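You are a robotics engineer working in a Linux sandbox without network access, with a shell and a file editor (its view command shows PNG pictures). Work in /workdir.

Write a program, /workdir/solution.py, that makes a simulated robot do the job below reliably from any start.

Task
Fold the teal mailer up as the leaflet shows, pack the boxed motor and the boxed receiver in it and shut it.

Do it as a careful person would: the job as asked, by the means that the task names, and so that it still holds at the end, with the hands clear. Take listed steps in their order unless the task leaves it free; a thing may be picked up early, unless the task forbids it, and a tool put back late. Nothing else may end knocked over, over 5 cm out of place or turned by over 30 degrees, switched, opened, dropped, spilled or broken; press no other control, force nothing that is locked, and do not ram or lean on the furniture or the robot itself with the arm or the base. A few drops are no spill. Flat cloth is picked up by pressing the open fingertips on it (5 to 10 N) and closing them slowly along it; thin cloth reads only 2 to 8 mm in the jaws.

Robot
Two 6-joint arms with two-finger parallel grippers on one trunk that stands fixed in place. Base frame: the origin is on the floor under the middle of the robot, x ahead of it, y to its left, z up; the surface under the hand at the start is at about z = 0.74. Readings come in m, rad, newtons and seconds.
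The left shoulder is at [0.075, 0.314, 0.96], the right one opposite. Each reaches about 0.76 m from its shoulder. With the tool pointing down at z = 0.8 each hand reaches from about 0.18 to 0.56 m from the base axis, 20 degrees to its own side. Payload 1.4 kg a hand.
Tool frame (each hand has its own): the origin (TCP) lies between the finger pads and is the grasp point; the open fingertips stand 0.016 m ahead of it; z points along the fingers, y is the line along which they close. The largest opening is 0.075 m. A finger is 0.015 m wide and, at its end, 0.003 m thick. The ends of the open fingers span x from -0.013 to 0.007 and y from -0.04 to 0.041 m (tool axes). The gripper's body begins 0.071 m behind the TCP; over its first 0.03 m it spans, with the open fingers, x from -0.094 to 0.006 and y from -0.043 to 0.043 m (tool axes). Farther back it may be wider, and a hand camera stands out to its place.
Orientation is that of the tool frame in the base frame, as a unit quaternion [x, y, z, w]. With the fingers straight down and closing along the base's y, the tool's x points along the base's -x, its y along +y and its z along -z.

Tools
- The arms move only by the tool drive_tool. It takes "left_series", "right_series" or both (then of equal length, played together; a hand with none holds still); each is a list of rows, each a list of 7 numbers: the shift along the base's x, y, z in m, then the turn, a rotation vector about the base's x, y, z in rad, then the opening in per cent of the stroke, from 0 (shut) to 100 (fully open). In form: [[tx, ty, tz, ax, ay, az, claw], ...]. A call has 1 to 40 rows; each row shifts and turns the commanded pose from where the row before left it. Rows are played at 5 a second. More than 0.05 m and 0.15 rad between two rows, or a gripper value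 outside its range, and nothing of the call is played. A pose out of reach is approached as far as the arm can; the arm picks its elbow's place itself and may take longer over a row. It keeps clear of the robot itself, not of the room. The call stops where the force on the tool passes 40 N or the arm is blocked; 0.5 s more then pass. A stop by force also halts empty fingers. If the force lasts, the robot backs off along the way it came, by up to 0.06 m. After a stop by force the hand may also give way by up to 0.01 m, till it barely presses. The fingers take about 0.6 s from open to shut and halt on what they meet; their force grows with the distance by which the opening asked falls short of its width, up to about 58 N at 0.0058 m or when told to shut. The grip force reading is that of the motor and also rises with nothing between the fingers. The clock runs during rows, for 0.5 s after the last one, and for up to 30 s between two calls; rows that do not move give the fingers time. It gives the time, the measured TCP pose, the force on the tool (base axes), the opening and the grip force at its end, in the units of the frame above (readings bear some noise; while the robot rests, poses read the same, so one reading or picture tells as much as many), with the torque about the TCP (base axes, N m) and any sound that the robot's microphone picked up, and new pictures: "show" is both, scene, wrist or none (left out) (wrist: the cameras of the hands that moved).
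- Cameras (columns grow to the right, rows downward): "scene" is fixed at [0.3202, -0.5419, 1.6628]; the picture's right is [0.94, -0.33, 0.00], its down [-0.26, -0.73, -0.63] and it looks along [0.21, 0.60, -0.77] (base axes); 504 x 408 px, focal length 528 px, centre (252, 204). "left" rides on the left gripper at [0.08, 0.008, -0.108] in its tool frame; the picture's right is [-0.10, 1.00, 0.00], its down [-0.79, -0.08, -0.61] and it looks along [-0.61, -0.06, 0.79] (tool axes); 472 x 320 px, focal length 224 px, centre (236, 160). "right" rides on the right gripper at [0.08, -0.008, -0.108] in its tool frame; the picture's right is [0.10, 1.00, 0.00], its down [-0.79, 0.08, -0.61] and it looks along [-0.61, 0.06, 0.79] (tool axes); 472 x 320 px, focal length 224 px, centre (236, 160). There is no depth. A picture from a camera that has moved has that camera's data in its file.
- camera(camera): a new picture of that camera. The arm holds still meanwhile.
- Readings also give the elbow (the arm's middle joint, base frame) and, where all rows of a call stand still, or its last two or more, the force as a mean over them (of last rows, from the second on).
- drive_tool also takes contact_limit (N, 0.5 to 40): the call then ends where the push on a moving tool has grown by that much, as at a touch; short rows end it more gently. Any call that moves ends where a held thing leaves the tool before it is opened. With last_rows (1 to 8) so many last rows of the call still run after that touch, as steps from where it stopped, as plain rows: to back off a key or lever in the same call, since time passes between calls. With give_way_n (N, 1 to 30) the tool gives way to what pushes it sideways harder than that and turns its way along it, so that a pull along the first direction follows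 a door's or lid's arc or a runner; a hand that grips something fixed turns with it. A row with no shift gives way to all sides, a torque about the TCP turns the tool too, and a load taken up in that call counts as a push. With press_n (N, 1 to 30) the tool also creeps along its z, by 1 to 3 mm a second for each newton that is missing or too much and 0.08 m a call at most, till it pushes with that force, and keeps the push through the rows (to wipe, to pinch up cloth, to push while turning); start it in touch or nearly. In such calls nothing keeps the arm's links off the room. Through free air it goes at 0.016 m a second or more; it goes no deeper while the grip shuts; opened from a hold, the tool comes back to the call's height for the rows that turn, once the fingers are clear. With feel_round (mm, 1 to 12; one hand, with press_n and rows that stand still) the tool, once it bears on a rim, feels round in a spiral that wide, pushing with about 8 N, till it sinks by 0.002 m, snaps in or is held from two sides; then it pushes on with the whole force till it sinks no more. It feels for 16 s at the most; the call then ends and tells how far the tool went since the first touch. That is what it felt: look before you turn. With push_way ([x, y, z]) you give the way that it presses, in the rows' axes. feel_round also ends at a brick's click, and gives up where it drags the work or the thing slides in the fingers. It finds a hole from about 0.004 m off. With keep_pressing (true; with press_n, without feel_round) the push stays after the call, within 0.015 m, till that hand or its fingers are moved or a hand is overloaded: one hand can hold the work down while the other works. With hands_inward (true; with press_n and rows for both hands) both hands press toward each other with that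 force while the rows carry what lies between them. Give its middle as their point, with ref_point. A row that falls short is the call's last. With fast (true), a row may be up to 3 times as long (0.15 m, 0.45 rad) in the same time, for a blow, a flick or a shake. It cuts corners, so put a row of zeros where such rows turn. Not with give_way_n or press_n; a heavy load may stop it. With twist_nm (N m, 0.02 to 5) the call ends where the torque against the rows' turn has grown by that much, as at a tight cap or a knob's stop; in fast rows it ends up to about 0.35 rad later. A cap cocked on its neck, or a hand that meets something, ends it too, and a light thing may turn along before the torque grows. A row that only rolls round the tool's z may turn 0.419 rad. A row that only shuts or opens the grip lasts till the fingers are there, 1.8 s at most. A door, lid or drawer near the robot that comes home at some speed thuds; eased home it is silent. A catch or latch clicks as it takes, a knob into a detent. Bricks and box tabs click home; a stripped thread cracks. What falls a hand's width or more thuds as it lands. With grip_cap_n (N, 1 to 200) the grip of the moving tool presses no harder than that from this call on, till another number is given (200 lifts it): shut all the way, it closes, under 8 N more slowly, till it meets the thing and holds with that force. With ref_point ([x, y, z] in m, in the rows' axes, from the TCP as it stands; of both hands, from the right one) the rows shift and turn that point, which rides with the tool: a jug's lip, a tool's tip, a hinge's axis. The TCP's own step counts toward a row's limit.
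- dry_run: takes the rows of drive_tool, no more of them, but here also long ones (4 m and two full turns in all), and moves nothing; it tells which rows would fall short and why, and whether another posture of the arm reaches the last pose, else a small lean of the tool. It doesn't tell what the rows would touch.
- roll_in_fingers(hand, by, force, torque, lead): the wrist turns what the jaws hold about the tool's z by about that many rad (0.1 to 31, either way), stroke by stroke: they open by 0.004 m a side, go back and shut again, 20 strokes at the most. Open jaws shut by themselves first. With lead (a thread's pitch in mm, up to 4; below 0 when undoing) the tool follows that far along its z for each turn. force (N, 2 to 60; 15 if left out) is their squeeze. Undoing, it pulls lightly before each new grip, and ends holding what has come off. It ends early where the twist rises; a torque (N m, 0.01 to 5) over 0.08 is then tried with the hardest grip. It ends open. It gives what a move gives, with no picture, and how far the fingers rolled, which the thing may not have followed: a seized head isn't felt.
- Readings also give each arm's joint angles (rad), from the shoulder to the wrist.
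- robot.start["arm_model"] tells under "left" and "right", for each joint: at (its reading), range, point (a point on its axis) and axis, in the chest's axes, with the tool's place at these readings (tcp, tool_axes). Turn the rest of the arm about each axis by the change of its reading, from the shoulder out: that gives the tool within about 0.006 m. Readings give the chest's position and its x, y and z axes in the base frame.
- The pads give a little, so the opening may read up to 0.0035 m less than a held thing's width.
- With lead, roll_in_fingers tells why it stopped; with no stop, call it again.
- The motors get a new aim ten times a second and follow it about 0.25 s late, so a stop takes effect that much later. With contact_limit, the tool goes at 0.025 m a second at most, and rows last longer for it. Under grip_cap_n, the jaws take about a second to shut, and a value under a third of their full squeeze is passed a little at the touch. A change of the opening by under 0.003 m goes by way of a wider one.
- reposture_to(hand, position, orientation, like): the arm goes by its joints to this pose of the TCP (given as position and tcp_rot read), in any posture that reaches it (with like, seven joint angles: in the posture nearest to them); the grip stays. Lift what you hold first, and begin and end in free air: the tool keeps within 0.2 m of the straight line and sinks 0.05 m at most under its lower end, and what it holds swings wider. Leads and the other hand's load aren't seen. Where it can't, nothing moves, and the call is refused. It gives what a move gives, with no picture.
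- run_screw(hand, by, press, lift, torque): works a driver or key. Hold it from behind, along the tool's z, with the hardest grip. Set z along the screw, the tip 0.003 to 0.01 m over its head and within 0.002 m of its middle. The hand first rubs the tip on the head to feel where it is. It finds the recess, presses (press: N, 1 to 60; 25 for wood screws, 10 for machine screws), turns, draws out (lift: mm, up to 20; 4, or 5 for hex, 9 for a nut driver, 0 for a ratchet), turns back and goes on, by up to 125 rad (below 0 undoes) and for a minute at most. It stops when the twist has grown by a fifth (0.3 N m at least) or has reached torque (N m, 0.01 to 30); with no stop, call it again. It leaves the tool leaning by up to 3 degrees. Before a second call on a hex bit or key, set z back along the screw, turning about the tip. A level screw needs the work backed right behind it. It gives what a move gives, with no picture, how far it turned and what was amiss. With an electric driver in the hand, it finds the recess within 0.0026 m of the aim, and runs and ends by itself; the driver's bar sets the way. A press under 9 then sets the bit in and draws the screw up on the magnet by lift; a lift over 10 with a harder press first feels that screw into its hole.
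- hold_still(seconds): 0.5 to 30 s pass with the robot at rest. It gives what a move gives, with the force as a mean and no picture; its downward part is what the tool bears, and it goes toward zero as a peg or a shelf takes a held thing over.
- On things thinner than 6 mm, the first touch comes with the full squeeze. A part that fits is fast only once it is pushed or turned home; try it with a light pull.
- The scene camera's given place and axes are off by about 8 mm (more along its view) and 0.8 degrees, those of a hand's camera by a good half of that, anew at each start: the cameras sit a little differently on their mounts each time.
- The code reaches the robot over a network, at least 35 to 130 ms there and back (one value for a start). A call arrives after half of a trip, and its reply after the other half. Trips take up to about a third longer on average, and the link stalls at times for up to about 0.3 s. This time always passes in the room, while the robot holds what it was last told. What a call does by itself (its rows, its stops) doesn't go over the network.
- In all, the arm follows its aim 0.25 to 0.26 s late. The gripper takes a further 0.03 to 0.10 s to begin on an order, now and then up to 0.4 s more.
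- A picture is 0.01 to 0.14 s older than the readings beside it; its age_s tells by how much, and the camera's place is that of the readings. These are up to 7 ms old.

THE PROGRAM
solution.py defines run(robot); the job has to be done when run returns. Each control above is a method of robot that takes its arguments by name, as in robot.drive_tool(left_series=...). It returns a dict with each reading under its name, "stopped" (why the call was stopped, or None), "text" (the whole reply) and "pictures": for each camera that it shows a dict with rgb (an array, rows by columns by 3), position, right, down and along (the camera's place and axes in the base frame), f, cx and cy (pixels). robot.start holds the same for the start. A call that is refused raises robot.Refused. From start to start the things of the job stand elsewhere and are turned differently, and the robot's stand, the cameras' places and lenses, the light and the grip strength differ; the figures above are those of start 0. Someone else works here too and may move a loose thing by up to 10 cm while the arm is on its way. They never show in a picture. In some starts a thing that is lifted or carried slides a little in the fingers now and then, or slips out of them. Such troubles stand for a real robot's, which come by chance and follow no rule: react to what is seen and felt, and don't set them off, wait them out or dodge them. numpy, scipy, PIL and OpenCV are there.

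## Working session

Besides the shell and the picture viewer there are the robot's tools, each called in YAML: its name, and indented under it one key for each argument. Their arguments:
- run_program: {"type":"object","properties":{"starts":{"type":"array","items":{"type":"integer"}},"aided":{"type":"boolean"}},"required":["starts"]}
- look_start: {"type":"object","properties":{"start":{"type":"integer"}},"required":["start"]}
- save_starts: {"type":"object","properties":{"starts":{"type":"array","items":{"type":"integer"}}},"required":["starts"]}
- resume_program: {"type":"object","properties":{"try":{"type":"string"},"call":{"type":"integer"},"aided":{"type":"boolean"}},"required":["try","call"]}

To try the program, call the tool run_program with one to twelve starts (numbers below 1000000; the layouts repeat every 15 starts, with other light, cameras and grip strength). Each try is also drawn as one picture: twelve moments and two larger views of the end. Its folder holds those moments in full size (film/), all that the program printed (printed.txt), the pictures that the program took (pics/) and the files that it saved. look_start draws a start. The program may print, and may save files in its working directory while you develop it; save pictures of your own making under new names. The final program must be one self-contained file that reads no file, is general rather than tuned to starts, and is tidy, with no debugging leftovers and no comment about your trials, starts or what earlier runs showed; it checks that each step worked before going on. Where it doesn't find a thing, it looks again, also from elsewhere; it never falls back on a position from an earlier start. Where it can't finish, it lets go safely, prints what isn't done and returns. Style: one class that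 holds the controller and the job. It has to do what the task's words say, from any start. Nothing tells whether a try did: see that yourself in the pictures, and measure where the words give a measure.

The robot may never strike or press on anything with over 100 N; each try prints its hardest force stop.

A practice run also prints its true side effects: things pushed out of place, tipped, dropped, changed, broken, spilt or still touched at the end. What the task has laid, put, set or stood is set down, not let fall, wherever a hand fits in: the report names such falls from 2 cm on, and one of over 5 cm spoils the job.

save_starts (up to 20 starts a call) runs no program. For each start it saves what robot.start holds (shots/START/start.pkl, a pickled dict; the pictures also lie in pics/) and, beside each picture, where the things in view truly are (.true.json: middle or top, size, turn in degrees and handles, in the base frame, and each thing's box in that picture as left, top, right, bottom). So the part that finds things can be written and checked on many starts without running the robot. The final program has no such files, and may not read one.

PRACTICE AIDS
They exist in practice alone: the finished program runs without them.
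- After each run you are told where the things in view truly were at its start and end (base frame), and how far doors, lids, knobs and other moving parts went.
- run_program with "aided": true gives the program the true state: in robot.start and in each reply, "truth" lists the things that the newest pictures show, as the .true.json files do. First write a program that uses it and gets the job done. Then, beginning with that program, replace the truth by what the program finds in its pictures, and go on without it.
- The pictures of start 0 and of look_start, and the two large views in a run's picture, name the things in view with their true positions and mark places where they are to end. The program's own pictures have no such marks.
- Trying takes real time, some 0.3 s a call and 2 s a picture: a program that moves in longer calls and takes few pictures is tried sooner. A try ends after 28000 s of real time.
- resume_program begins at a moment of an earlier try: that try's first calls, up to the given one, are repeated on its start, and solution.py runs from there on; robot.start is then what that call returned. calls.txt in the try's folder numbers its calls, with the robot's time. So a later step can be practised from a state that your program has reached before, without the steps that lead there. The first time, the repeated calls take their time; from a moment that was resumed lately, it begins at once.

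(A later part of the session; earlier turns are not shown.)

View /workdir/runs/114_start70/film.png

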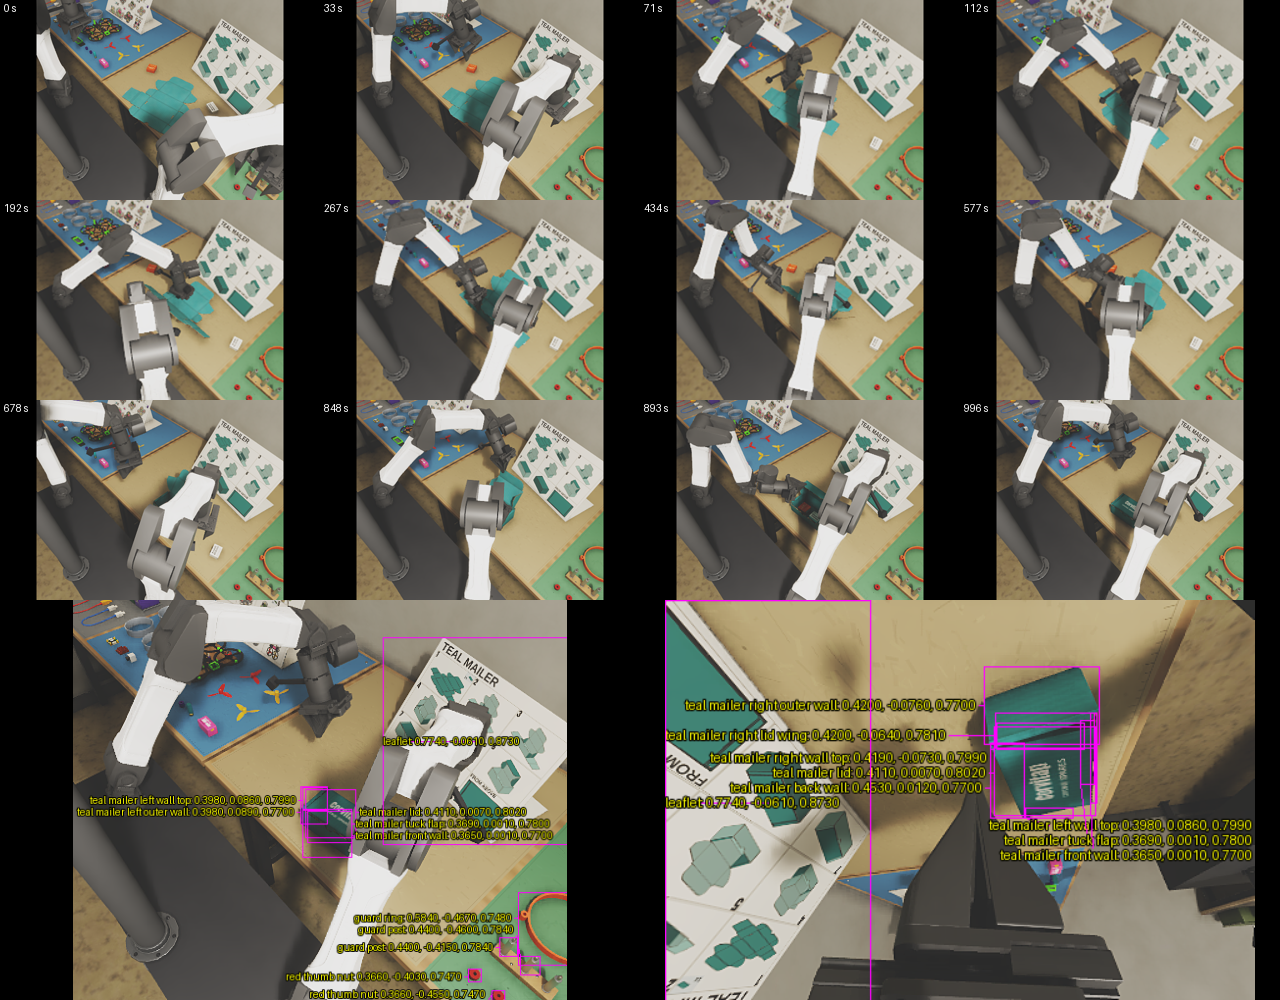

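```bash
cd /workdir/runs; grep -A26 "MARK s6" 114_start46/log.txt | sed -E 's/ (Rfe|Rbe|Lfe|Lbe|Ro|Rt|Ri|Lo|Lt|Li)=[^ ]+//g' | cut -c1-200; for s in 53 58 70; do echo == $s; sed -n '/MARK s5/,/MARK s6/p' 114_start$s/log.txt | grep -v LOOK | cut -c1-150; done; echo; grep -A12 "TRY tuck the lid" 114_start47/log.txt | sed -E 's/ (Rfe|Rbe|Lfe|Lbe|Ro|Rt|Ri|Lo|Lt|Li)=[^ ]+//g' | cut -c1-200
```

```text
377 MARK s6 t=700
381 LOOK [1] 0.92/192 [415.6   8.7] -88.8 d [1.9 1.6] front=81(82) back=83(81) lid=-23(-22) tuck=-3
386 wing 3 [0.428, 0.005, 0.746] -88.0 front=87.4 back=81.3 lid=-15.5 tuck=-1.3 Rw=57.4
390 LOOK [1] 0.46/114 [406.3   6.3] -69.6 d [-9.3 -2.4] front=81(91) back=83(84) lid=-14(-15) tuck=-3 Rw=51(32)
397 LOOK [1, -1] 0.77/383 [409.8  13.6] -86.1 d [-5.8  4.9] front=81 back=83 lid=-19(-18) tuck=-3 Rw=31(32)
397 TRY fold the right wing in 0 margin -54.8
401 LOOK [1] 0.69/211 [409.3  16. ] -86.1 d [-0.5  2.4] front=80(86) back=88(81) lid=-19(-18) Rw=31(32)
406 wing 3 [0.423, 0.006, 0.742] -87.0 front=81.2 back=80.9 lid=-24.7 tuck=-1.2 Rw=150.0
410 LOOK [1] 0.79/156 [416.3  13.2] -87.2 d [ 7.  -2.7] front=80(81) back=86(81) lid=-25 Rw=84(89)
415 wing 1.50 [0.423, 0.006, 0.741] -87.0 front=81.0 back=80.6 lid=-27.1 tuck=-1.1 Rw=158.5
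419 LOOK [1] 0.77/141 [417.   12.7] -87.1 d [ 0.7 -0.6] front=80(81) back=85(80) lid=-25 Rw=84~7(95)
424 wing 5 [0.423, 0.006, 0.741] -87.0 front=80.9 back=80.2 lid=-27.1 tuck=-1.1 Rw=168.2
428 LOOK [1] 0.80/138 [417.2  12.7] -86.8 d [0.2 0.1] front=81(81) back=85(80) lid=-25 Rw=84~7(101)
433 wing 9 [0.423, 0.006, 0.741] -87.0 front=80.9 back=80.2 lid=-29.5 tuck=-1.1 Rw=172.0
437 LOOK [1] 0.80/138 [417.3  13.4] -86.4 d [0.1 0.6] front=81(81) back=84(80) lid=-24 Rw=85~7(104)
444 LOOK [1, -1] 0.85/381 [412.3  14. ] -85.3 d [-5.   0.6] front=80 back=83 lid=-24 Rw=110(104)
444 TRY fold the right wing in 1 margin 23.7
448 LOOK [-1] 0.85/130 [413.4  13. ] -85.6 d [ 1.1 -1. ] front=80~3(81) back=83(80) lid=-23 Rw=110(104)
453 wing 3 [0.427, 0.005, 0.741] -88.0 front=80.8 back=80.1 lid=-28.9 tuck=-1.1 Lw=150.6
457 LOOK [-1] 0.78/126 [416.5  10.7] -86.9 d [ 3.2 -2.3] front=80~3(81) back=83(80) lid=-23 Rw=110(103) Lw=91(90)
464 LOOK [1, -1] 0.85/389 [416.7  10.8] -86.7 d [0.1 0.2] front=81 back=83 lid=-23 Rw=110(103) Lw=91(90)
464 TRY fold the left wing in 0 margin 4.7
464 MARK wings t=899
467 LOOK [-1] 0.81/139 [416.4  12.3] -86.9 d [-0.3  1.4] front=81(81) back=83(80) lid=-23(-20) Rw=109(103) Lw=90(90)
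471 tuck pinched 6.60 [0.427, 0.011, 0.742] -87.0 front=80.8 back=80.0 lid=-23.6 tuck=25.9 Rw=103.4 Lw=89.6
474 tuck most [0.427, 0.01, 0.741] -87.0 front=80.8 back=80.0 lid=-24.1 tuck=101.7 Rw=103.4 Lw=89.5
483 LOOK [1, -1] 0.84/252 [414.5  14.8] -86.4 d [-1.8  2.5] front=80 back=83 lid=-24(-18) tuck=61~8(60) Rw=109(103) Lw=91(90)
== 53
379 MARK s5 t=700
381 BOX motor [-1] 1.13 [272.6 309.3] 28 err [-8.4  7.3] 0 z [0.74, 0.76] 
381 park motor {'side': -1, 'quarter': 0, 'skew': 0, 'width': 46, 'cost': np.float64(3.482383426949433)} [272.6 309.3   0.5] [520. 290.   6.]
383 BOX motor [-1] 0.53 [329.6 355. ] 28 err [-29.4  -2. ] 2 z [0.74, 0.76] 
383 TRY put the motor in the mailer 0 margin -238.3
385 BOX motor [-1] 1.00 [347.1 361.9] 27 err [-11.9   4.9] 1 z [0.74, 0.76] 
385 pack motor {'side': -1, 'quarter': 0, 'skew': -10, 'width': 46, 'cost': np.float64(2.9844873144587942)}
387 BOX motor [-1] 1.30 [348.7 365.3] 27 err [-10.3   8.3] 1 z [0.74, 0.76] 
400 BOX motor [-1] 0.96 [407.6  31. ] 1 err [-1.4  5. ] 2 z [0.743, 0.763] 
404 TRY put the motor in the mailer 1 margin 33.0
406 BOX receiver [1] 1.25 [ 491.4 -279.4] 16 err [ 6.4 14.6] 2 z [0.74, 0.756] 
406 pack receiver {'side': 1, 'quarter': 2, 'skew': -10, 'width': 36, 'cost': np.float64(2.197493733447008)}
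408 BOX receiver [1] 1.28 [ 490.9 -276.9] 16 err [ 5.9 17.1] 2 z [0.74, 0.756] 
421 BOX receiver [1] 1.00 [418.1 -32.1] 91 err [0.1 9.9] 0 z [0.743, 0.759] 
425 TRY put the receiver in the mailer 0 margin 36.6
425 MARK s6 t=770
== 58
440 MARK s5 t=776
442 BOX motor [-1] 1.25 [466.6 290.2] 75 err [ 5.6 -7.8] -1 z [0.74, 0.76] 
442 pack motor {'side': -1, 'quarter': 3, 'skew': -10, 'width': 46, 'cost': np.float64(2.6379567226810066)}
444 BOX motor [-1] 1.30 [466.6 288.8] 76 err [ 5.6 -9.2] -0 z [0.74, 0.76] 
449 TRY put the motor in the mailer 0 margin -214.8
451 BOX motor [-1] 0.60 [400.2 255.7] 82 err [ 8.2 -7.3] -4 z [0.74, 0.76] 
455 BOX motor [0, 1, -1] 1.00 [398.6 254.4] -8 err [ 6.6 -8.6] -3 z [0.74, 0.76] 
457 BOX motor [-1] 0.91 [397.8 254.5] 83 err [ 5.8 -8.5] -2 z [0.74, 0.76] 
457 pack motor {'side': -1, 'quarter': 3, 'skew': -10, 'width': 46, 'cost': np.float64(2.6813639637207043)}
459 BOX motor [-1] 1.30 [398.  256.1] -6 err [ 6.  -6.9] -1 z [0.74, 0.76] 
472 BOX motor [-1] 0.92 [414.3  33.8] 3 err [ 2.3 -8.2] -0 z [0.743, 0.763] 
476 TRY put the motor in the mailer 1 margin 39.5
478 BOX receiver [1] 1.20 [ 467.1 -291.9] 18 err [-3.9 -5.9] -0 z [0.74, 0.756] 
478 pack receiver {'side': 1, 'quarter': 2, 'skew': -10, 'width': 36, 'cost': np.float64(2.1394310117676953)}
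480 BOX receiver [1] 1.19 [ 466.6 -290.9] 18 err [-4.4 -4.9] 0 z [0.74, 0.756] 
493 BOX receiver [1] 1.00 [416.5 -37.2] 90 err [ 1.5 -6.2] -2 z [0.743, 0.759] 
497 TRY put the receiver in the mailer 0 margin 34.0
497 MARK s6 t=864
== 70
324 MARK s5 t=636
326 BOX motor [-1] 1.25 [538.4 306.3] 28 err [-9.6 -0.7] -1 z [0.74, 0.76] 
326 pack motor {'side': -1, 'quarter': 0, 'skew': -20, 'width': 46, 'cost': np.float64(2.9141539153792415)}
328 BOX motor [-1] 1.30 [538.1 306.3] 28 err [-9.9 -0.7] -1 z [0.74, 0.76] 
341 BOX motor [-1] 1.00 [415.2  39.2] 3 err [-6.8 -4.8] 1 z [0.743, 0.763] 
345 TRY put the motor in the mailer 0 margin 38.3
347 BOX receiver [1] 1.24 [ 505.5 -290.2] 17 err [-7.5 -0.2] 3 z [0.74, 0.756] 
347 pack receiver {'side': 1, 'quarter': 2, 'skew': -10, 'width': 36, 'cost': np.float64(2.212535511080287)}
349 BOX receiver [1] 0.49 [ 451.5 -258.2] 16 err [18.5  2.8] -2 z [0.74, 0.756] 
349 TRY put the receiver in the mailer 0 margin -225.7
351 BOX receiver [1] 0.44 [ 416.7 -257.3] 20 err [-5.3 -0.3] 2 z [0.74, 0.756] 
355 BOX receiver [0, 1, -1] 1.00 [ 415.9 -256.5] 18 err [-6.1  0.5] 0 z [0.74, 0.756] 
357 BOX receiver [1] 1.24 [ 415.7 -255.2] 18 err [-6.3  1.8] 0 z [0.74, 0.756] 
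357 pack receiver {'side': 1, 'quarter': 2, 'skew': -10, 'width': 36, 'cost': np.float64(2.1171180218989916)}
359 BOX receiver [1] 1.22 [ 415.7 -254.7] 16 err [-6.3  2.3] -2 z [0.74, 0.756] 
372 BOX receiver [1] 0.98 [417.9 -30.6] 94 err [-6.1 -0.6] 2 z [0.743, 0.759] 
376 TRY put the receiver in the mailer 1 margin 37.2
376 MARK s6 t=712

506 TRY tuck the lid in 0 margin 14.0
506 MARK s8 t=976
507 LEAN [1, -1] 2.59
510 squeezed [0.389, -0.002, 0.744] -84.0 front=91.3 back=79.7 lid=91.3 tuck=86.2 Rw=91.5 Lw=89.6
512 LEAN [1, -1] 2.07
516 LOOK [1, -1] 0.93/246 [396.5  -6.8] -84.1 d [-0.6 -2.3] front=91(91) back=90(90) lid=82(81) tuck=86~8(98) Rw=93(91) Lw=91(90)
516 TRY square the walls 0 margin 4.8
519 lid pressed [  4.7 -22.9  55.8] [0.389, -0.002, 0.741] -84.0 front=91.3 back=86.1 lid=97.0 tuck=81.9 Rw=91.4 Lw=89.6
525 LOOK [1, -1] 0.86/207 [396.5  -6.8] -84.3 d [0. 0.] front=93(91) back=89(85) lid=96(98) tuck=85~8(81) Rw=93(91) Lw=91(90)
525 TRY shut the lid 0 margin 10.9
525 MARK s9 t=1038
528 END [0.389, -0.002, 0.741] -84.0 front=91.2 back=85.3 lid=97.8 tuck=81.1 Rw=91.4 Lw=89.6
```

```bash
cd /workdir/src; cat 2_see.py
```

```text
    # ---- The mailer's model ----

    def build_blank(self):
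        """A map of the flat blank's panels, and points along their edges."""
        self.panel_map = np.zeros((720, 840), np.uint8)
        points, normals, owners = [], [], []
        for index, (_, _, _, outline) in enumerate(BLANK.values()):
            outline = np.array(outline, float)
            cv2.fillPoly(self.panel_map, [np.int32(((outline + (210, 110)) * 2 - .5) * 8)], index + 1, shift=3)
            for start, end in zip(outline, np.roll(outline, -1, 0)):
                length = np.linalg.norm(end - start)
                count = int(length / 4)
                points += [start + (end - start) * (k + .5) / count for k in range(count)]
                normals += [np.array([end[1] - start[1], start[0] - end[0], 0]) / length] * count
                owners += [index] * count
        self.edge_points, self.edge_normals, self.edge_owners = map(np.array, (points, normals, owners))
        self.edge_is_cut = self.panel_at(self.edge_points + self.edge_normals[:, :2]) == 0
        self.edge_points -= CREASE_INSET * self.edge_normals[:, :2] * ~self.edge_is_cut[:, None]
        self.rides_on = np.eye(len(PANELS), dtype=bool)
        for index, (parent, *_) in enumerate(BLANK.values()):
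            if parent:
                self.rides_on[index] |= self.rides_on[PANELS.index(parent)]

    def panel_at(self, points):
        cells = np.clip((points + (210, 110)) * 2, 0, (839, 719)).astype(int)
        return self.panel_map[cells[..., 1], cells[..., 0]]

    def mailer(self, state=None):
        """The state holds the mailer's x, y and yaw, then the angle of each crease."""
        x, y, yaw = (self.state if state is None else state)[:3]
        return frame(spin(Z * yaw), (x, y, TABLE))

    def angle(self, panel):
        return np.degrees(self.state[2 + PANELS.index(panel)])

    def expect(self, panel, degrees, doubt):
        """Note where a crease should now stand, give or take `doubt` degrees."""
        index = 2 + PANELS.index(panel)
        self.state[index] = np.radians(degrees)
        self.spread[index], self.spread[:, index] = 0, 0
        self.spread[index, index] = np.radians(doubt) ** 2

    def panel_frames(self, state):
        """For each panel: where its flat coordinates lie, its crease's axis and a point on that."""
        frames, axes, pivots = [self.mailer(state)], [Z], [self.mailer(state)[:3, 3]]
        for (parent, away, crease, _), angle in zip(list(BLANK.values())[1:], state[3:]):
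            held_by, axis, pivot = frames[PANELS.index(parent)], cross(away, Z), away * crease + Z * CARD / 2
            frames.append(held_by @ hinge(axis, pivot, angle))
            axes.append(held_by[:3, :3] @ axis)
            pivots.append(carry(held_by, pivot))
        return np.array(frames), np.array(axes), np.array(pivots)

    def depths(self, frames, eye, targets):
        """Where the rays from the eye meet each panel, as a share of the way to their targets."""
        result = np.full((len(frames), len(targets)), np.inf)
        for index, pose in enumerate(frames):
            start, rays = (eye - pose[:3, 3]) @ pose[:3, :3], (targets - eye) @ pose[:3, :3]
            for face in (0, CARD):
                share = (face - start[2]) / np.where(np.abs(rays[:, 2]) < 1e-6, 1e-6, rays[:, 2])
                hit = (share > 0) & (self.panel_at(start[:2] + rays[:, :2] * share[:, None]) == index + 1)
                result[index, hit] = np.minimum(result[index, hit], share[hit])
        return result

    # ---- Pictures ----

    @staticmethod
    def given_camera(picture):
        axes = np.array([picture[key] for key in ('right', 'down', 'along')]).T
        return frame(Rotation.from_matrix(axes).as_matrix(), np.array(picture['position']) * 1e3)

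    def wrist_camera(self, arm, tip, errors):
        return tip @ nudge(arm.mount, errors[22:])

    def take(self, side):
        """A view from a hand's camera, or with side 0 from the scene camera."""
        name = HANDS.get(side, 'scene')
        reply = self.robot.camera(camera=name)
        picture = reply['pictures'][name]
        self.calls += 1  #D
        self.keep_truth(reply)  #D
        view = SimpleNamespace(side=side, rgb=picture['rgb'].astype(np.float32), focal=picture['f'],
                               centre=np.array([picture['cx'], picture['cy']]) - .5)
        if side:
            arm = self.arms[side]
            arm.local = np.zeros(6)
            tip = self.true_pose(arm, arm.joints)
            view.joints, view.pivot = arm.joints, tip[:3, 3]
            view.camera, view.doubt = self.wrist_camera(arm, tip, arm.errors), np.r_[[1.2] * 3, [.004] * 3]
        else:
            given = self.given_camera(picture)
            view.pivot = given[:3, 3]
            view.camera, view.doubt = nudge(given, self.scene_error), np.r_[[1] * 3, [.001] * 3]
        view.twist = np.zeros(6)
        view.hidden = self.robot_mask(view)
        self.tint_view(view)
        return view

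    @staticmethod
    def tint_view(view):
        red, green, blue = np.moveaxis(view.rgb, 2, 0)
        view.tint, haze = green - red, .8 * min(np.percentile(green + red, .5), 100)
        view.teal = (np.clip((view.tint / (np.maximum(green + red - haze, 0) + 16) - .08) / .16, 0, 1)
                     * np.clip((.14 - np.abs((blue - green) / (blue + green + 10) + .01)) / .04, 0, 1))
        view.evidence = (2 * view.teal - 1) * (1 - view.hidden)

    @staticmethod
    def camera_of(view):
        pivot = frame(place=view.pivot)
        return nudge(pivot, view.twist) @ np.linalg.inv(pivot) @ view.camera

    def project(self, view, points):
        local = carry(np.linalg.inv(self.camera_of(view)), points)
        return view.centre + view.focal * local[..., :2] / np.maximum(local[..., 2:], 5)

    def on_level(self, view, pixels, height):
        """The points at a height over the table that these pixels show."""
        camera = self.camera_of(view)
        rays = np.c_[(pixels - view.centre) / view.focal, np.ones(len(pixels))] @ camera[:3, :3].T
        return camera[:3, 3] + rays * ((TABLE + height - camera[2, 3]) / np.minimum(rays[:, 2], -1e-3))[:, None]

    @staticmethod
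    def hand_shape(width):
        """Convex pieces of a hand, by their corners in the tip's frame."""
        def block(*spans):
            return np.stack(np.meshgrid(*spans), -1).reshape(-1, 3)
        pieces = [block((-102, 7), (-47, 47), (-102, -76)), block((-74, -14), (-30, 30), (-215, -100)),
                  block((-100, 7), (-28 - width / 2, 28 + width / 2), (-80, -72))]
        for sign in (1, -1):
            cuts = [block((least, 6), sign * (width / 2 + np.array([0, thick])), [-behind])
                    for behind, least, thick in FINGER]
            pieces += [np.vstack(pair) for pair in zip(cuts, cuts[1:])]
        return pieces + [block((-15, 75), (-13, 13), (-144, -134)), block((72, 106), (-20, 20), (-152, -120))]

    def robot_mask(self, view):
        """The part of a picture that the robot may cover."""
        mask = np.zeros(view.rgb.shape[:2], np.uint8)
        cube = np.stack(np.meshgrid(*[(-1, 1)] * 3), -1).reshape(-1, 3)
        to_camera = np.linalg.inv(view.camera)
        for side, arm in self.arms.items():
            tip = self.true_pose(arm, arm.joints)
            pieces = [carry(tip, piece) for piece in self.hand_shape(arm.width)]
            if side == view.side:
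                pieces = pieces[:-2]
            else:
                points = self.chain(arm, arm.joints)[1]
                pieces += [np.vstack([a + 36 * cube, b + 36 * cube]) for a, b in zip(points, points[1:])]
            for piece in pieces:
                piece = piece[carry(to_camera, piece)[:, 2] > 10]
                if len(piece) > 2:
                    pixels = np.clip(self.project(view, piece), -3000, 3000).astype(np.int32)
                    cv2.fillConvexPoly(mask, cv2.convexHull(pixels), 1)
        return cv2.dilate(mask, np.ones((7, 7), np.uint8))

    @staticmethod
    def sample(image, pixels, outside=0):
        return map_coordinates(image, [pixels[..., 1], pixels[..., 0]], order=1, cval=outside)

    def visible_edges(self, view, state, carrier=0):
        """The edge points that should show in a view as a step from teal to another colour."""
        frames, axes, pivots = self.panel_frames(state)
        eye = self.camera_of(view)[:3, 3]
        poses = frames[self.edge_owners]
        upper = np.einsum('ni,ni->n', eye - poses[:, :3, 3], poses[:, :3, 2]) > CARD / 2
        points = np.einsum('nij,nj->ni', poses[:, :3, :3], np.c_[self.edge_points, CARD * upper]) + poses[:, :3, 3]
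        normals = np.einsum('nij,nj->ni', poses[:, :3, :3], self.edge_normals)
        pixels = self.project(view, points)
        keep = np.flatnonzero((self.sample(view.hidden, pixels, 1) == 0) & self.rides_on[self.edge_owners, carrier])
        points, normals, pixels, faces = points[keep], normals[keep], pixels[keep], poses[keep, :3, 2]
        along = self.project(view, points + cross(faces, normals)) - pixels
        across = along[:, ::-1] * (1, -1) / np.maximum(np.linalg.norm(along, axis=1), 1e-6)[:, None]
        zoom = np.einsum('ni,ni->n', self.project(view, points + normals) - pixels, across)
        across *= np.sign(zoom)[:, None]
        back = points + faces * np.where(upper[keep], -CARD, CARD)[:, None]
        rim = np.einsum('ni,ni->n', self.project(view, back) - pixels, across)
        distance = np.linalg.norm(points - eye, axis=1)
        camera = self.camera_of(view)
        outward = across @ camera[:3, :2].T * (distance / view.focal)[:, None]
        inside, outside = np.split(self.depths(frames, eye, np.vstack(
            [points - 1.5 * outward, points + (2 + np.maximum(rim, 0))[:, None] * outward])), 2, axis=1)
        owners = self.edge_owners[keep]
        own = inside[owners, np.arange(len(keep))]
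        cut = self.edge_is_cut[keep]
        usable = (np.isfinite(own) & (inside.min(0) > own - 1 / distance) & (np.abs(zoom) > .1)
                  & np.where(cut, (rim > 1.2) & (outside.min(0) > 1) | np.isinf(outside.min(0)),
                             (rim < 0) & np.isinf(outside.min(0))))
        return SimpleNamespace(points=points[usable], pixels=pixels[usable], across=across[usable],
                               owners=owners[usable], axes=axes, pivots=pivots)

    def find_steps(self, view, edges, reach):
        """For each edge point, how far off the nearest clear step lies and how clear it is."""
        span = int(min(30, 2.5 * reach.max() + 2))
        offsets = np.arange(-span - 2, span + 2.1, .5)
        line = edges.pixels[:, None] + edges.across[:, None] * offsets[:, None]
        teal, tint = self.sample(view.teal, line, np.nan), self.sample(view.tint, line)
        teal[self.sample(view.hidden, line) > 0] = np.nan
        step = np.nan_to_num(np.minimum(teal[:, :-8], teal[:, 1:-7] + .3) - np.minimum(teal[:, 6:-2], teal[:, 8:]))
        step *= np.clip((tint[:, 3:-5] - tint[:, 5:-3]) / (.25 * np.abs(tint[:, :-8]) + 3), 0, 2) / 4 + .5
        rows = np.arange(len(step))
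        best = np.argmax(step * np.exp(-.5 * (offsets[4:-4] / (1.5 * reach[:, None] + 1.5)) ** 2), axis=1)
        window = np.minimum.accumulate(tint[rows[:, None], best[:, None] + np.arange(9)][:, 1:], axis=1)
        share = (window - window[:, -1:]) / (window[:, :1] - window[:, -1:] + 1e-3)
        return offsets[best] + .25 + share.sum(1) / 2, np.clip((step[rows, best] - .2) / .4, 0, 1)

    def edge_slopes(self, view, edges):
        """How each edge point moves across its edge with the state and with the camera."""
        camera = self.camera_of(view)
        local = carry(np.linalg.inv(camera), edges.points)
        pull = np.c_[edges.across, -np.einsum('ni,ni->n', edges.across, local[:, :2]) / local[:, 2]]
        pull = pull * (view.focal / local[:, 2:]) @ camera[:3, :3].T
        swing = cross(edges.axes, edges.points[:, None] - edges.pivots)
        by_state = np.c_[pull[:, :2], np.einsum('nki,ni->nk', swing, pull) * self.rides_on[edges.owners]]
        return by_state, -np.c_[pull, cross(edges.points - view.pivot, pull)]

    def fit(self, views, state, spread, widths=(12, 8, 5, 3, 2, 1.2, .8, .8)):
        """Fit the model's edges to the views. Gives the state, its spread and the share of edges found."""
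        size = len(state)
        prior = np.diag(np.r_[np.zeros(size), np.concatenate([view.doubt ** 2 for view in views])])
        prior[:size, :size] = spread
        mean = np.r_[state, np.zeros(6 * len(views))]
        guess = np.r_[state, np.concatenate([view.twist for view in views])]
        for width in widths:
            matrix = np.linalg.inv(prior)
            vector = matrix @ (mean - guess)
            found, sought = np.zeros((2, len(PANELS)))
            for number, view in enumerate(views):
                edges = view.edges = self.visible_edges(view, guess[:size])
                if not len(edges.points):
                    continue
                slopes = np.zeros((len(edges.points), len(guess)))
                slopes[:, :size], slopes[:, size + 6 * number:][:, :6] = self.edge_slopes(view, edges)
                reach = np.clip(np.sqrt(np.einsum('ni,ij,nj->n', slopes, prior, slopes)), .8, width)
                misses, clear = self.find_steps(view, edges, reach)
                weights = clear / (1 + (misses / reach) ** 2) ** 2 / (reach + .4) ** 2
                matrix += slopes.T @ (slopes * weights[:, None])
                vector += slopes.T @ (weights * misses)
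                view.hits = (clear > .3) & (np.abs(misses) < 1.5)
                found += np.bincount(edges.owners, view.hits, len(PANELS))
                sought += np.bincount(edges.owners, minlength=len(PANELS))
            guess = guess + np.linalg.solve(matrix, vector)
            for view, twist in zip(views, guess[size:].reshape(-1, 6)):
                view.twist = twist
        return SimpleNamespace(state=guess[:size], spread=np.linalg.inv(matrix)[:size, :size], found=found,
                               sought=sought, share=found.sum() / max(sought.sum(), 30),
                               certainty=matrix[size:, size:], twists=[view.twist for view in views])

    def silhouette(self, view, state):
        mask = np.zeros(view.teal.shape, np.uint8)
        to_camera = np.linalg.inv(self.camera_of(view))
        for pose, (*_, outline) in zip(self.panel_frames(state)[0], BLANK.values()):
            points = carry(pose, np.c_[outline, np.full(len(outline), CARD / 2)])
            points = points[carry(to_camera, points)[:, 2] > 10]
            if len(points) > 2:
                cv2.fillPoly(mask, [np.int32(np.clip(self.project(view, points), -3000, 3000) * 8)], 1, shift=3)
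        return mask

    def from_above(self, view, image, middle, half, cell, height=CARD):
        """An image redrawn as a map of the table about `middle`, rows along x and columns along y."""
        ticks = np.arange(-half, half + 1, cell)
        grid = np.stack(np.meshgrid(middle[0] + ticks, middle[1] + ticks, [TABLE + height], indexing='ij'), -1)
        pixels = self.project(view, grid[:, :, 0]).astype(np.float32)
        return cv2.remap(image.astype(np.float32), pixels[..., 0], pixels[..., 1], cv2.INTER_LINEAR)

    def search(self, views, state, half, yaws):
        """The state with the place and yaw at which the flat blank best covers the teal in the views."""
        cell, size = 4, 252
        evidence = sum(self.from_above(view, view.evidence, state, half + size, cell) for view in views)
        ticks = np.arange(-size, size + 1, cell)
        grid = np.stack(np.meshgrid(ticks, ticks, indexing='ij'), -1)
        best = (-np.inf, state)
        for yaw in state[2] + np.radians(yaws):
            shape = np.float32(self.panel_at(grid @ spin(Z * yaw)[:2, :2]) > 0)
            score = cv2.matchTemplate(evidence, shape, cv2.TM_CCORR)
            place = state[:2] + np.array(np.unravel_index(np.argmax(score), score.shape)) * cell - half
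            best = max(best, (score.max(), np.r_[place, yaw, state[3:]]), key=lambda pair: pair[0])
        return best[1]

    def cover(self, views, state):
        """How well the mailer in this state covers the teal in the views, and nothing else."""
        return sum(cv2.sumElems(view.evidence * self.silhouette(view, state))[0] for view in views) / 80

    def support(self, views, state, carrier=0):
        """The same, together with how many edges of a panel and of those it carries show where they should."""
        total = self.cover(views, state)
        for view in views:
            edges = self.visible_edges(view, state, carrier)
            if len(edges.points):
                misses, clear = self.find_steps(view, edges, np.full(len(edges.points), 2))
                total += np.sum(clear * np.exp(-(misses / 3) ** 2) - .3)
        return total

    def slide_onto_teal(self, views, state):
        """The state shifted and turned for as long as that covers more teal."""
        steps = [np.r_[step, np.zeros(len(state) - 3)] / np.r_[1, 1, 130, np.ones(len(state) - 3)]
                 for step in np.ndindex(3, 3, 3) for step in [np.subtract(step, 1)] if np.abs(step).sum() < 3]
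        for size in (45, 45, 22, 22, 11, 11, 5, 5):
            state = max((state + size * step for step in steps), key=partial(self.cover, views))
        return state

    def locate(self, views, state, spread):
        """Fit the model; try other angles for creases in doubt, and other places if it fits badly."""
        def better(start, loosened=(), doubts=()):
            loose = (best.prior[1] if best else spread).copy()
            for index, doubt in zip(loosened, doubts):
                loose[index], loose[:, index], loose[index, index] = 0, 0, doubt ** 2
            fit = self.fit(views, start, loose)
            fit.score, fit.prior = self.support(views, fit.state), (start, loose)
            fit = best if best and (best.score > fit.score - 2 or best.share > fit.share + .15) else fit
            for view, twist in zip(views, fit.twists):
                view.twist = twist
            return fit

        best = None
        best = better(state)
        for thorough in (False, True):
            if best.share < .62:
                place = self.slide_onto_teal(views, best.state)[:3]
                best = better(np.r_[place, best.prior[0][3:]], (0, 1, 2), (10, 10, .08))
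            for carrier in range(1, len(PANELS)):
                index, missing = 2 + carrier, (best.sought - best.found)[self.rides_on[:, carrier]].sum()
                if spread[index, index] > .08 ** 2 or thorough and missing > .2 * best.sought.sum():
                    angles = state[index] + np.radians(np.r_[-150:-30:6, -30:30:3, 30:151:6])
                    angles = angles[(angles > -.8) & (angles < 2.8)]
                    trials = np.tile(best.state, (len(angles), 1))
                    trials[:, index] = angles
                    angle = max(trials, key=lambda trial: self.support(views, trial, carrier)
                                - min(15 * abs(trial[index] - state[index]), 14))[index]
                    if abs(angle - best.state[index]) > .04:
                        start = np.r_[best.state[:3], best.prior[0][3:]]
                        start[index] = angle
                        best = better(start, [index], [.1])
            if best.share > .55:
                break
        return best

    def look(self, *sides, shift=4):
        """Update the mailer's model from these cameras; it may have slid by `shift` mm. Tells whether they showed it."""
        since = self.calls  #D
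        views = [self.take(side) for side in sides]
        spread = self.spread + np.diag(np.r_[shift, shift, shift / 150, [.01] * (len(PANELS) - 1)] ** 2)
        true = self.true_angles(since)  #D
        self.save_look(views, spread, true)  #D
        fit = self.locate(views, self.state, spread)
        if self.closing() > 60:
            ajar = self.state.copy()
            ajar[[2 + PANELS.index('lid'), 2 + PANELS.index('tuck')]] = np.radians((40, 55))
            fit = max(fit, self.locate(views, ajar, spread), key=lambda each: each.score)
        self.report(views, fit, true)  #D
        if fit.share > .55:
            self.state, self.spread = fit.state, fit.spread
            for view, twist in zip(views, fit.twists):
                if view.side:
                    self.arms[view.side].local = twist
        for arm in self.arms.values():
            arm.goal = self.true_pose(arm, arm.wanted)
        self.require(fit.share > .25 or fit.sought.sum() < 100, 'the mailer is not as it should be')
        return fit.share > .55
```

```bash
cd /workdir; sed -n '379,392p' runs/114_start46/calls.txt | cut -c1-200; ls runs/114_start46/pics | grep png | awk -F_ '$1>=95' | head -60 | tr '\n' ' '; cat dev/v.py | head -30
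```

```text
379 706.5 s drive_tool
380 707.9 s drive_tool
381 708.0 s camera
382 710.6 s drive_tool
383 712.3 s drive_tool
384 718.5 s drive_tool
385 718.6 s camera
386 718.6 s camera
387 729.2 s hold_still
388 731.8 s drive_tool
389 733.1 s drive_tool
390 733.2 s camera
391 736.6 s drive_tool
392 738.0 s drive_tool
095_right.png 096_left.png 099_right.png 100_left.png 102_right.png 103_left.png 105_right.png 106_left.png 109_right.png 110_left.png 112_right.png 113_left.png 114_scene.png 119_right.png 124_right.png 127_right.png 133_right.png 138_right.png 142_right.png 154_right.png 164_right.png 170_right.png 171_left.png 176_right.png 177_scene.png 180_left.png 182_left.png 185_left.png 187_right.png 188_left.png 195_left.png 200_right.png 201_left.png 214_right.png 222_right.png 227_right.png 228_left.png 241_left.png 249_left.png 254_right.png 255_left.png 266_left.png 270_right.png 271_left.png 274_right.png 275_left.png 286_right.png 289_left.png 290_right.png 293_right.png 294_left.png 301_right.png 308_right.png 312_left.png 314_left.png 319_left.png 323_left.png 325_right.png 328_left.png 337_right.png #!/usr/bin/env python3
# v.py RUN scale cols glob[:crop]...  (looks in the run folder and its pics)
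import sys,glob
from PIL import Image,ImageDraw
d=sorted(glob.glob('/workdir/runs/'+sys.argv[1]+'*'))[0];sc=float(sys.argv[2]);c=int(sys.argv[3]);ims=[]
for n in sys.argv[4:]:
    n,*crop=n.split(':')
    for f in sorted(glob.glob(f'{d}/{n}*.jpg')) or sorted(glob.glob(f'{d}/pics/{n}*.png')) or sorted(glob.glob(f'{d}/{n}*.png')):
        im=Image.open(f).convert('RGB');k=2 if f.endswith('jpg') else 1
        if crop: im=im.crop([int(v)*k for v in crop[0].split(',')])
        s=sc*472/im.width;im=im.resize((int(im.width*s),int(im.height*s)),Image.LANCZOS)
        ImageDraw.Draw(im).text((3,3),f.split('/')[-1][:-4],fill=(255,0,255));ims.append(im)
W=max(i.width for i in ims);rows=[ims[i:i+c] for i in range(0,len(ims),c)]
M=Image.new('RGB',(W*c,sum(max(i.height for i in r) for r in rows)));y=0
for r in rows:
    for k,i in enumerate(r): M.paste(i,(k*W,y))
    y+=max(i.height for i in r)
M.save('/workdir/pics/a.png')
```

```bash
cd /workdir; python3 dev/v.py 114_start46 1.3 2 v381_r 385_ 386_ 390_ 405_ 406_; sed -n '/def hold_front_wall/,/^    def [a-z_]*(self.*$/p' src/6_walls.py | head -30; cat src/6_walls.py
```

```text
    def hold_front_wall(self, side, degrees=89):
        """Take the front wall between the fingers, stand it upright and press it down on the table."""
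        def grip(degrees, opening=0, back=0, down=0):
            self.expect('front', degrees, 3)
            return self.pinch(side, 'front', degrees, (38, -80), attitude(90, 0, 90, -40), opening, back, push=-down * Z)

        rest = self.angle('front')
        self.move({side: [grip(rest, 30, 80), grip(rest, 30, 40)]})
        self.move({side: [grip(rest, 30), grip(rest, 12), grip(rest, 0), grip(rest, 0)]}, 10)
        self.move({side: [grip(degrees, down=3), grip(degrees, down=12)]}, 5)

    # ---- Front and back walls, and their ears ----

    def tipped(self, y, degrees):
        """The mailer's frame when it is tipped about a line on the table; above 0 its lid rises."""
        return self.mailer() @ hinge(X, Y * y, np.radians(degrees))

    def tip_up(self, side, x, degrees):
        """Tip the mailer's front up by pressing the leaning back wall down. Gives the way back."""
        def presser(share, gap=0):
            place = carry(self.lie(side, 'back', self.angle('back') - share * degrees), (x, 90, CARD + 3 + gap))
            return self.at(side, place, attitude(14, 45, 85))

        self.move({side: [presser(0, 40), presser(0, 8)]})
        self.move({side: [presser(share) for share in np.linspace(0, 1, 6)]}, 6)
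        return [presser(.5), presser(0, 5), presser(0, 40)]

    def lift_back_ear(self):
        """Pry up the right ear of the back wall."""
        self.hold(LEFT, (10, 20, CARD), attitude(35, 70, 10), 16)
        self.pry(RIGHT, 'back ear', (119, 68, 0), X, attitude(8, 90, 0, -18), 48, 5 + (0, -1, 1)[self.tries % 3])
        self.note(RIGHT, 'back ear', 11)
        self.move({RIGHT: [self.at(RIGHT, (160, 72, 45), attitude(48, 90, 0, 5), 24)]})
        self.look(RIGHT)
        self.let_go(LEFT, 30)

    def start_back_wall(self):
        """Take the raised ear between the fingers, and lift the back wall by it."""
        axes = attitude(48, 90, 0, 5)
        above = axes[:, 1] * np.sign(axes[2, 1]) * 13

        def scoop(x, z, push=0):
            return self.at(RIGHT, (x, 72, z) + above, axes, 24, -push * X)

        def grip(degrees, opening, back=0):
            self.expect('back', degrees, 5)
            place = carry(self.lie(RIGHT, 'back ear', 42), (97, 72, CARD / 2))
            tool = turn(X, degrees) @ axes
            return self.at(RIGHT, place - back * tool[:, 2], tool, opening)

        self.move({RIGHT: [self.at(RIGHT, (160, 72, 45), axes, 24)]})
        self.hold(LEFT, (-30, 15, CARD), attitude(48, 0, 90), 17)
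        self.move({RIGHT: [scoop(140, 22), scoop(126, 4)]})
        self.move({RIGHT: [scoop(102, 3, 1.5)]}, 4)
        self.move({RIGHT: [grip(0, 10), grip(0, 0)]}, 3)
        self.move({RIGHT: [grip(degrees, 0) for degrees in (10, 20, 30, 40)]}, 5)
        self.move({RIGHT: [grip(20, 0), grip(20, 20), grip(20, 20, 45)]}, 6)
        self.note(RIGHT, 'back ear', 21)
        self.expect('back', 15, 6)
        self.look(RIGHT)
        self.let_go(LEFT, 30)

    def raise_back_wall(self):
        def poker(degrees, force, gap=0):
            angles = [np.interp(degrees, (15, 60, 90, 120), column)
                      for column in zip((55, 70, 0), (55, 85, 0), (52, 95, 0), (50, 100, 15))]
            self.expect('back', degrees, 8)
            self.expect('lid', force * 7, 4)
            return self.against(RIGHT, 'tuck', (np.interp(degrees, (50, 100), (54, 40)), 198), attitude(*angles),
                                force * np.array([0, -.3, 1]), gap)

        start = self.angle('back')
        under = poker(start, 0, 5)
        self.hold(LEFT, (-30, 15, CARD), attitude(48, 0, 90), 17)
        self.move({RIGHT: [self.shifted(RIGHT, under, (80, -40, 60)), self.shifted(RIGHT, under, (30, -3, 12))]})
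        self.move({RIGHT: [under]}, 6)
        self.move({RIGHT: [poker(degrees, 1.5) for degrees in np.linspace(start + 5, 112, 10)]}, 10)
        self.wait(.5 + 4 * self.tries)
        self.log('poked', self.peek(RIGHT))  #D
        self.move({RIGHT: [poker(*step) for step in [(100, 1.2), (85, .8), (70, .4), (60, 0)]]}, 15)
        self.move({RIGHT: [self.shifted(RIGHT, poker(60, 0), (45, 0, 35)),
                           self.at(RIGHT, (150, 50, 200), attitude(40, 80, 10)),
                           self.at(RIGHT, (190, -20, 130), attitude(35, 70, 20))]})
        self.expect('back', 50, 10)
        self.expect('lid', 8, 5)
        self.let_go(LEFT, 40)
        self.move({LEFT: [self.at(LEFT, (60, 10, 110), attitude(25, 55, 60))]})
        self.look(RIGHT, LEFT)

    def raise_front_wall(self, most=112):
        rest, axes = self.angle('back'), attitude(90, 0, 90, -15)

        def grip(tip, slope, opening=0, back=0, down=0):
            return self.pinch(RIGHT, 'front', slope - tip, (35, -80), axes, opening, back,
                              origin=self.tipped(44.5, -tip), push=turn(X, tip) @ Z * -down)

        tip = rest - 3
        release = self.tip_up(LEFT, 50, tip)
        self.move({RIGHT: [grip(tip, tip, 50, 70)]})
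        self.log('tipped', self.peek(RIGHT, 0))  #D
        self.move({RIGHT: [grip(tip, tip, 50), grip(tip, tip, 25), grip(tip, tip)]}, 8)
        self.require(self.arms[RIGHT].width > 1.2, 'the fingers missed the front wall')
        self.move({LEFT: release + [self.at(LEFT, (140, 40, 130), attitude(25, 70, 45))]}, 20)
        self.log('pinched', self.arms[RIGHT].width, self.peek(LEFT))  #D
        self.move({RIGHT: [grip(tip * (1 - share), tip + (62 - tip) * min(1, 2 * share), down=3) for share in (.25, .5, .75, 1)]}, 8)
        self.log('down', self.peek(LEFT))  #D
        self.move({RIGHT: [grip(0, slope, down=6) for slope in np.linspace(70, most, 5)]}, 8)
        self.log('most', self.peek(LEFT))  #D
        self.move({RIGHT: [grip(0, 90, down=3), grip(0, 70, down=1), grip(0, 58), grip(0, 58, 30), grip(0, 58, 30, 60)]}, 12)
        self.expect('front', most / 2, 8)
        self.look(RIGHT, LEFT, shift=8)

    def crease_front_wall(self):
        """Fold the front wall as far as it goes and hold it there, so that it springs back to near upright."""
        def poker(degrees, force=0, gap=0):
            self.expect('front', degrees, 8)
            return self.against(RIGHT, 'front', (48, -88), attitude(32, 25, 75, -12), force * Z, gap)

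        behind = poker(self.angle('front'), gap=6)
        self.move({LEFT: [self.at(LEFT, (75, 15, 100), attitude(35, 75, 45))]})
        self.hold(LEFT, (30, 25, CARD), attitude(35, 75, 45), 18)
        self.move({RIGHT: [self.shifted(RIGHT, behind, (15, -20, 40)), behind]}, 15)
        self.move({RIGHT: [poker(degrees, 3) for degrees in range(75, 126, 12)] + [poker(132, 4), poker(141, 6 + 1.5 * self.tries)]}, 6)
        self.log('creased', self.peek(LEFT))  #D
        self.wait(12)
        self.move({RIGHT: [poker(degrees, (degrees - 80) / 25) for degrees in range(125, 79, -15)]
                   + [poker(76, gap=6), self.shifted(RIGHT, poker(76, gap=6), (15, -15, 50))]}, 10)
        self.expect('front', 83, 8)
        self.let_go(LEFT, 80)
        self.look(RIGHT, LEFT, shift=8)

    def fold_ear(self, side, wall):
        """Fold an ear nearly flat and hold it there, so that it springs back to square."""
        name, rest = wall + ' ear', self.angle(wall)
        first, last = {'front': [(108, -66, 40, 92, -25, -8)] * 2,
                       'back': [(109, 78, 55, 102, -5, -21), (109, 72, 55, 90, -15, -25)]}[wall]
        start = self.angle((name, side))

        def poker(degrees, force=0, gap=0):
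            self.note(side, name, degrees)
            self.expect(wall, rest + (wall == 'back') * force * 6 * np.cos(np.radians(degrees)), 3)
            x, y, *angles = np.add(first, np.clip(degrees / 45, 0, 1) * np.subtract(last, first))
            return self.against(side, name, (x, y), attitude(*angles), force * Z, gap)

        behind = poker(start, gap=5)
        self.move({side: [self.shifted(side, behind, (60, -10, 50)), self.shifted(side, behind, (32, 0, 6))]})
        self.move({side: [behind]}, 6)
        self.move({side: [poker(degrees, 1.8) for degrees in np.linspace(start + 8, 152, 12)]}, 6)
        self.wait(10)
        self.move({side: [poker(130, 1.1), poker(108, .5), poker(90), poker(82, gap=6)]}, 10)
        self.move({side: [self.shifted(side, poker(82, gap=6), (45, -5, 30))]})
        self.note(side, name, 88)
        self.look(side)

    def pin(self, side, tipped=0):
        """Hold the mailer's floor down for the other hand, after bringing it back from being tipped."""
        def finger(degrees, height, shift=(0, 0, 0), lean=.33, force=0):
            place = carry(np.linalg.inv(self.mailer()) @ self.tipped(44.5, -degrees), (20, 2, height))
            return self.at(side, place + shift, turn(X, -lean * degrees) @ attitude(14, 60, 0), push=-force * Z)

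        self.move({side: [finger(tipped, 9, (12, .6 * tipped - 8, 75), 0), finger(tipped, 17)]})
        self.move({side: [finger(degrees, 8) for degrees in np.linspace(tipped, 0, 4)[:4 if tipped else 1]]
                   + [finger(0, 4.5), finger(0, 4.5, force=16)]}, 6)

    def stand_by(self, side):
        self.move({side: [self.at(side, (190, -20, 130), attitude(30, 70, 20), origin=self.square_frame(self.state))]})

    def fold_ears(self, side):
        self.slide_mailer(self.target)
        rest = self.angle('front')
        self.stand_by(side)
        self.hold_front_wall(-side)
        for wall in ('front', 'back'):
            if self.angle((wall + ' ear', side)) < 75:
                self.fold_ear(side, wall)
        self.release(-side, -44.5, 89 - rest)
        self.expect('front', rest, 5)
        self.inspect()

    def hold_front_wall(self, side, degrees=89):
        """Take the front wall between the fingers, stand it upright and press it down on the table."""
        def grip(degrees, opening=0, back=0, down=0):
            self.expect('front', degrees, 3)
            return self.pinch(side, 'front', degrees, (38, -80), attitude(90, 0, 90, -40), opening, back, push=-down * Z)

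        rest = self.angle('front')
        self.move({side: [grip(rest, 30, 80), grip(rest, 30, 40)]})
        self.move({side: [grip(rest, 30), grip(rest, 12), grip(rest, 0), grip(rest, 0)]}, 10)
        self.move({side: [grip(degrees, down=3), grip(degrees, down=12)]}, 5)
```

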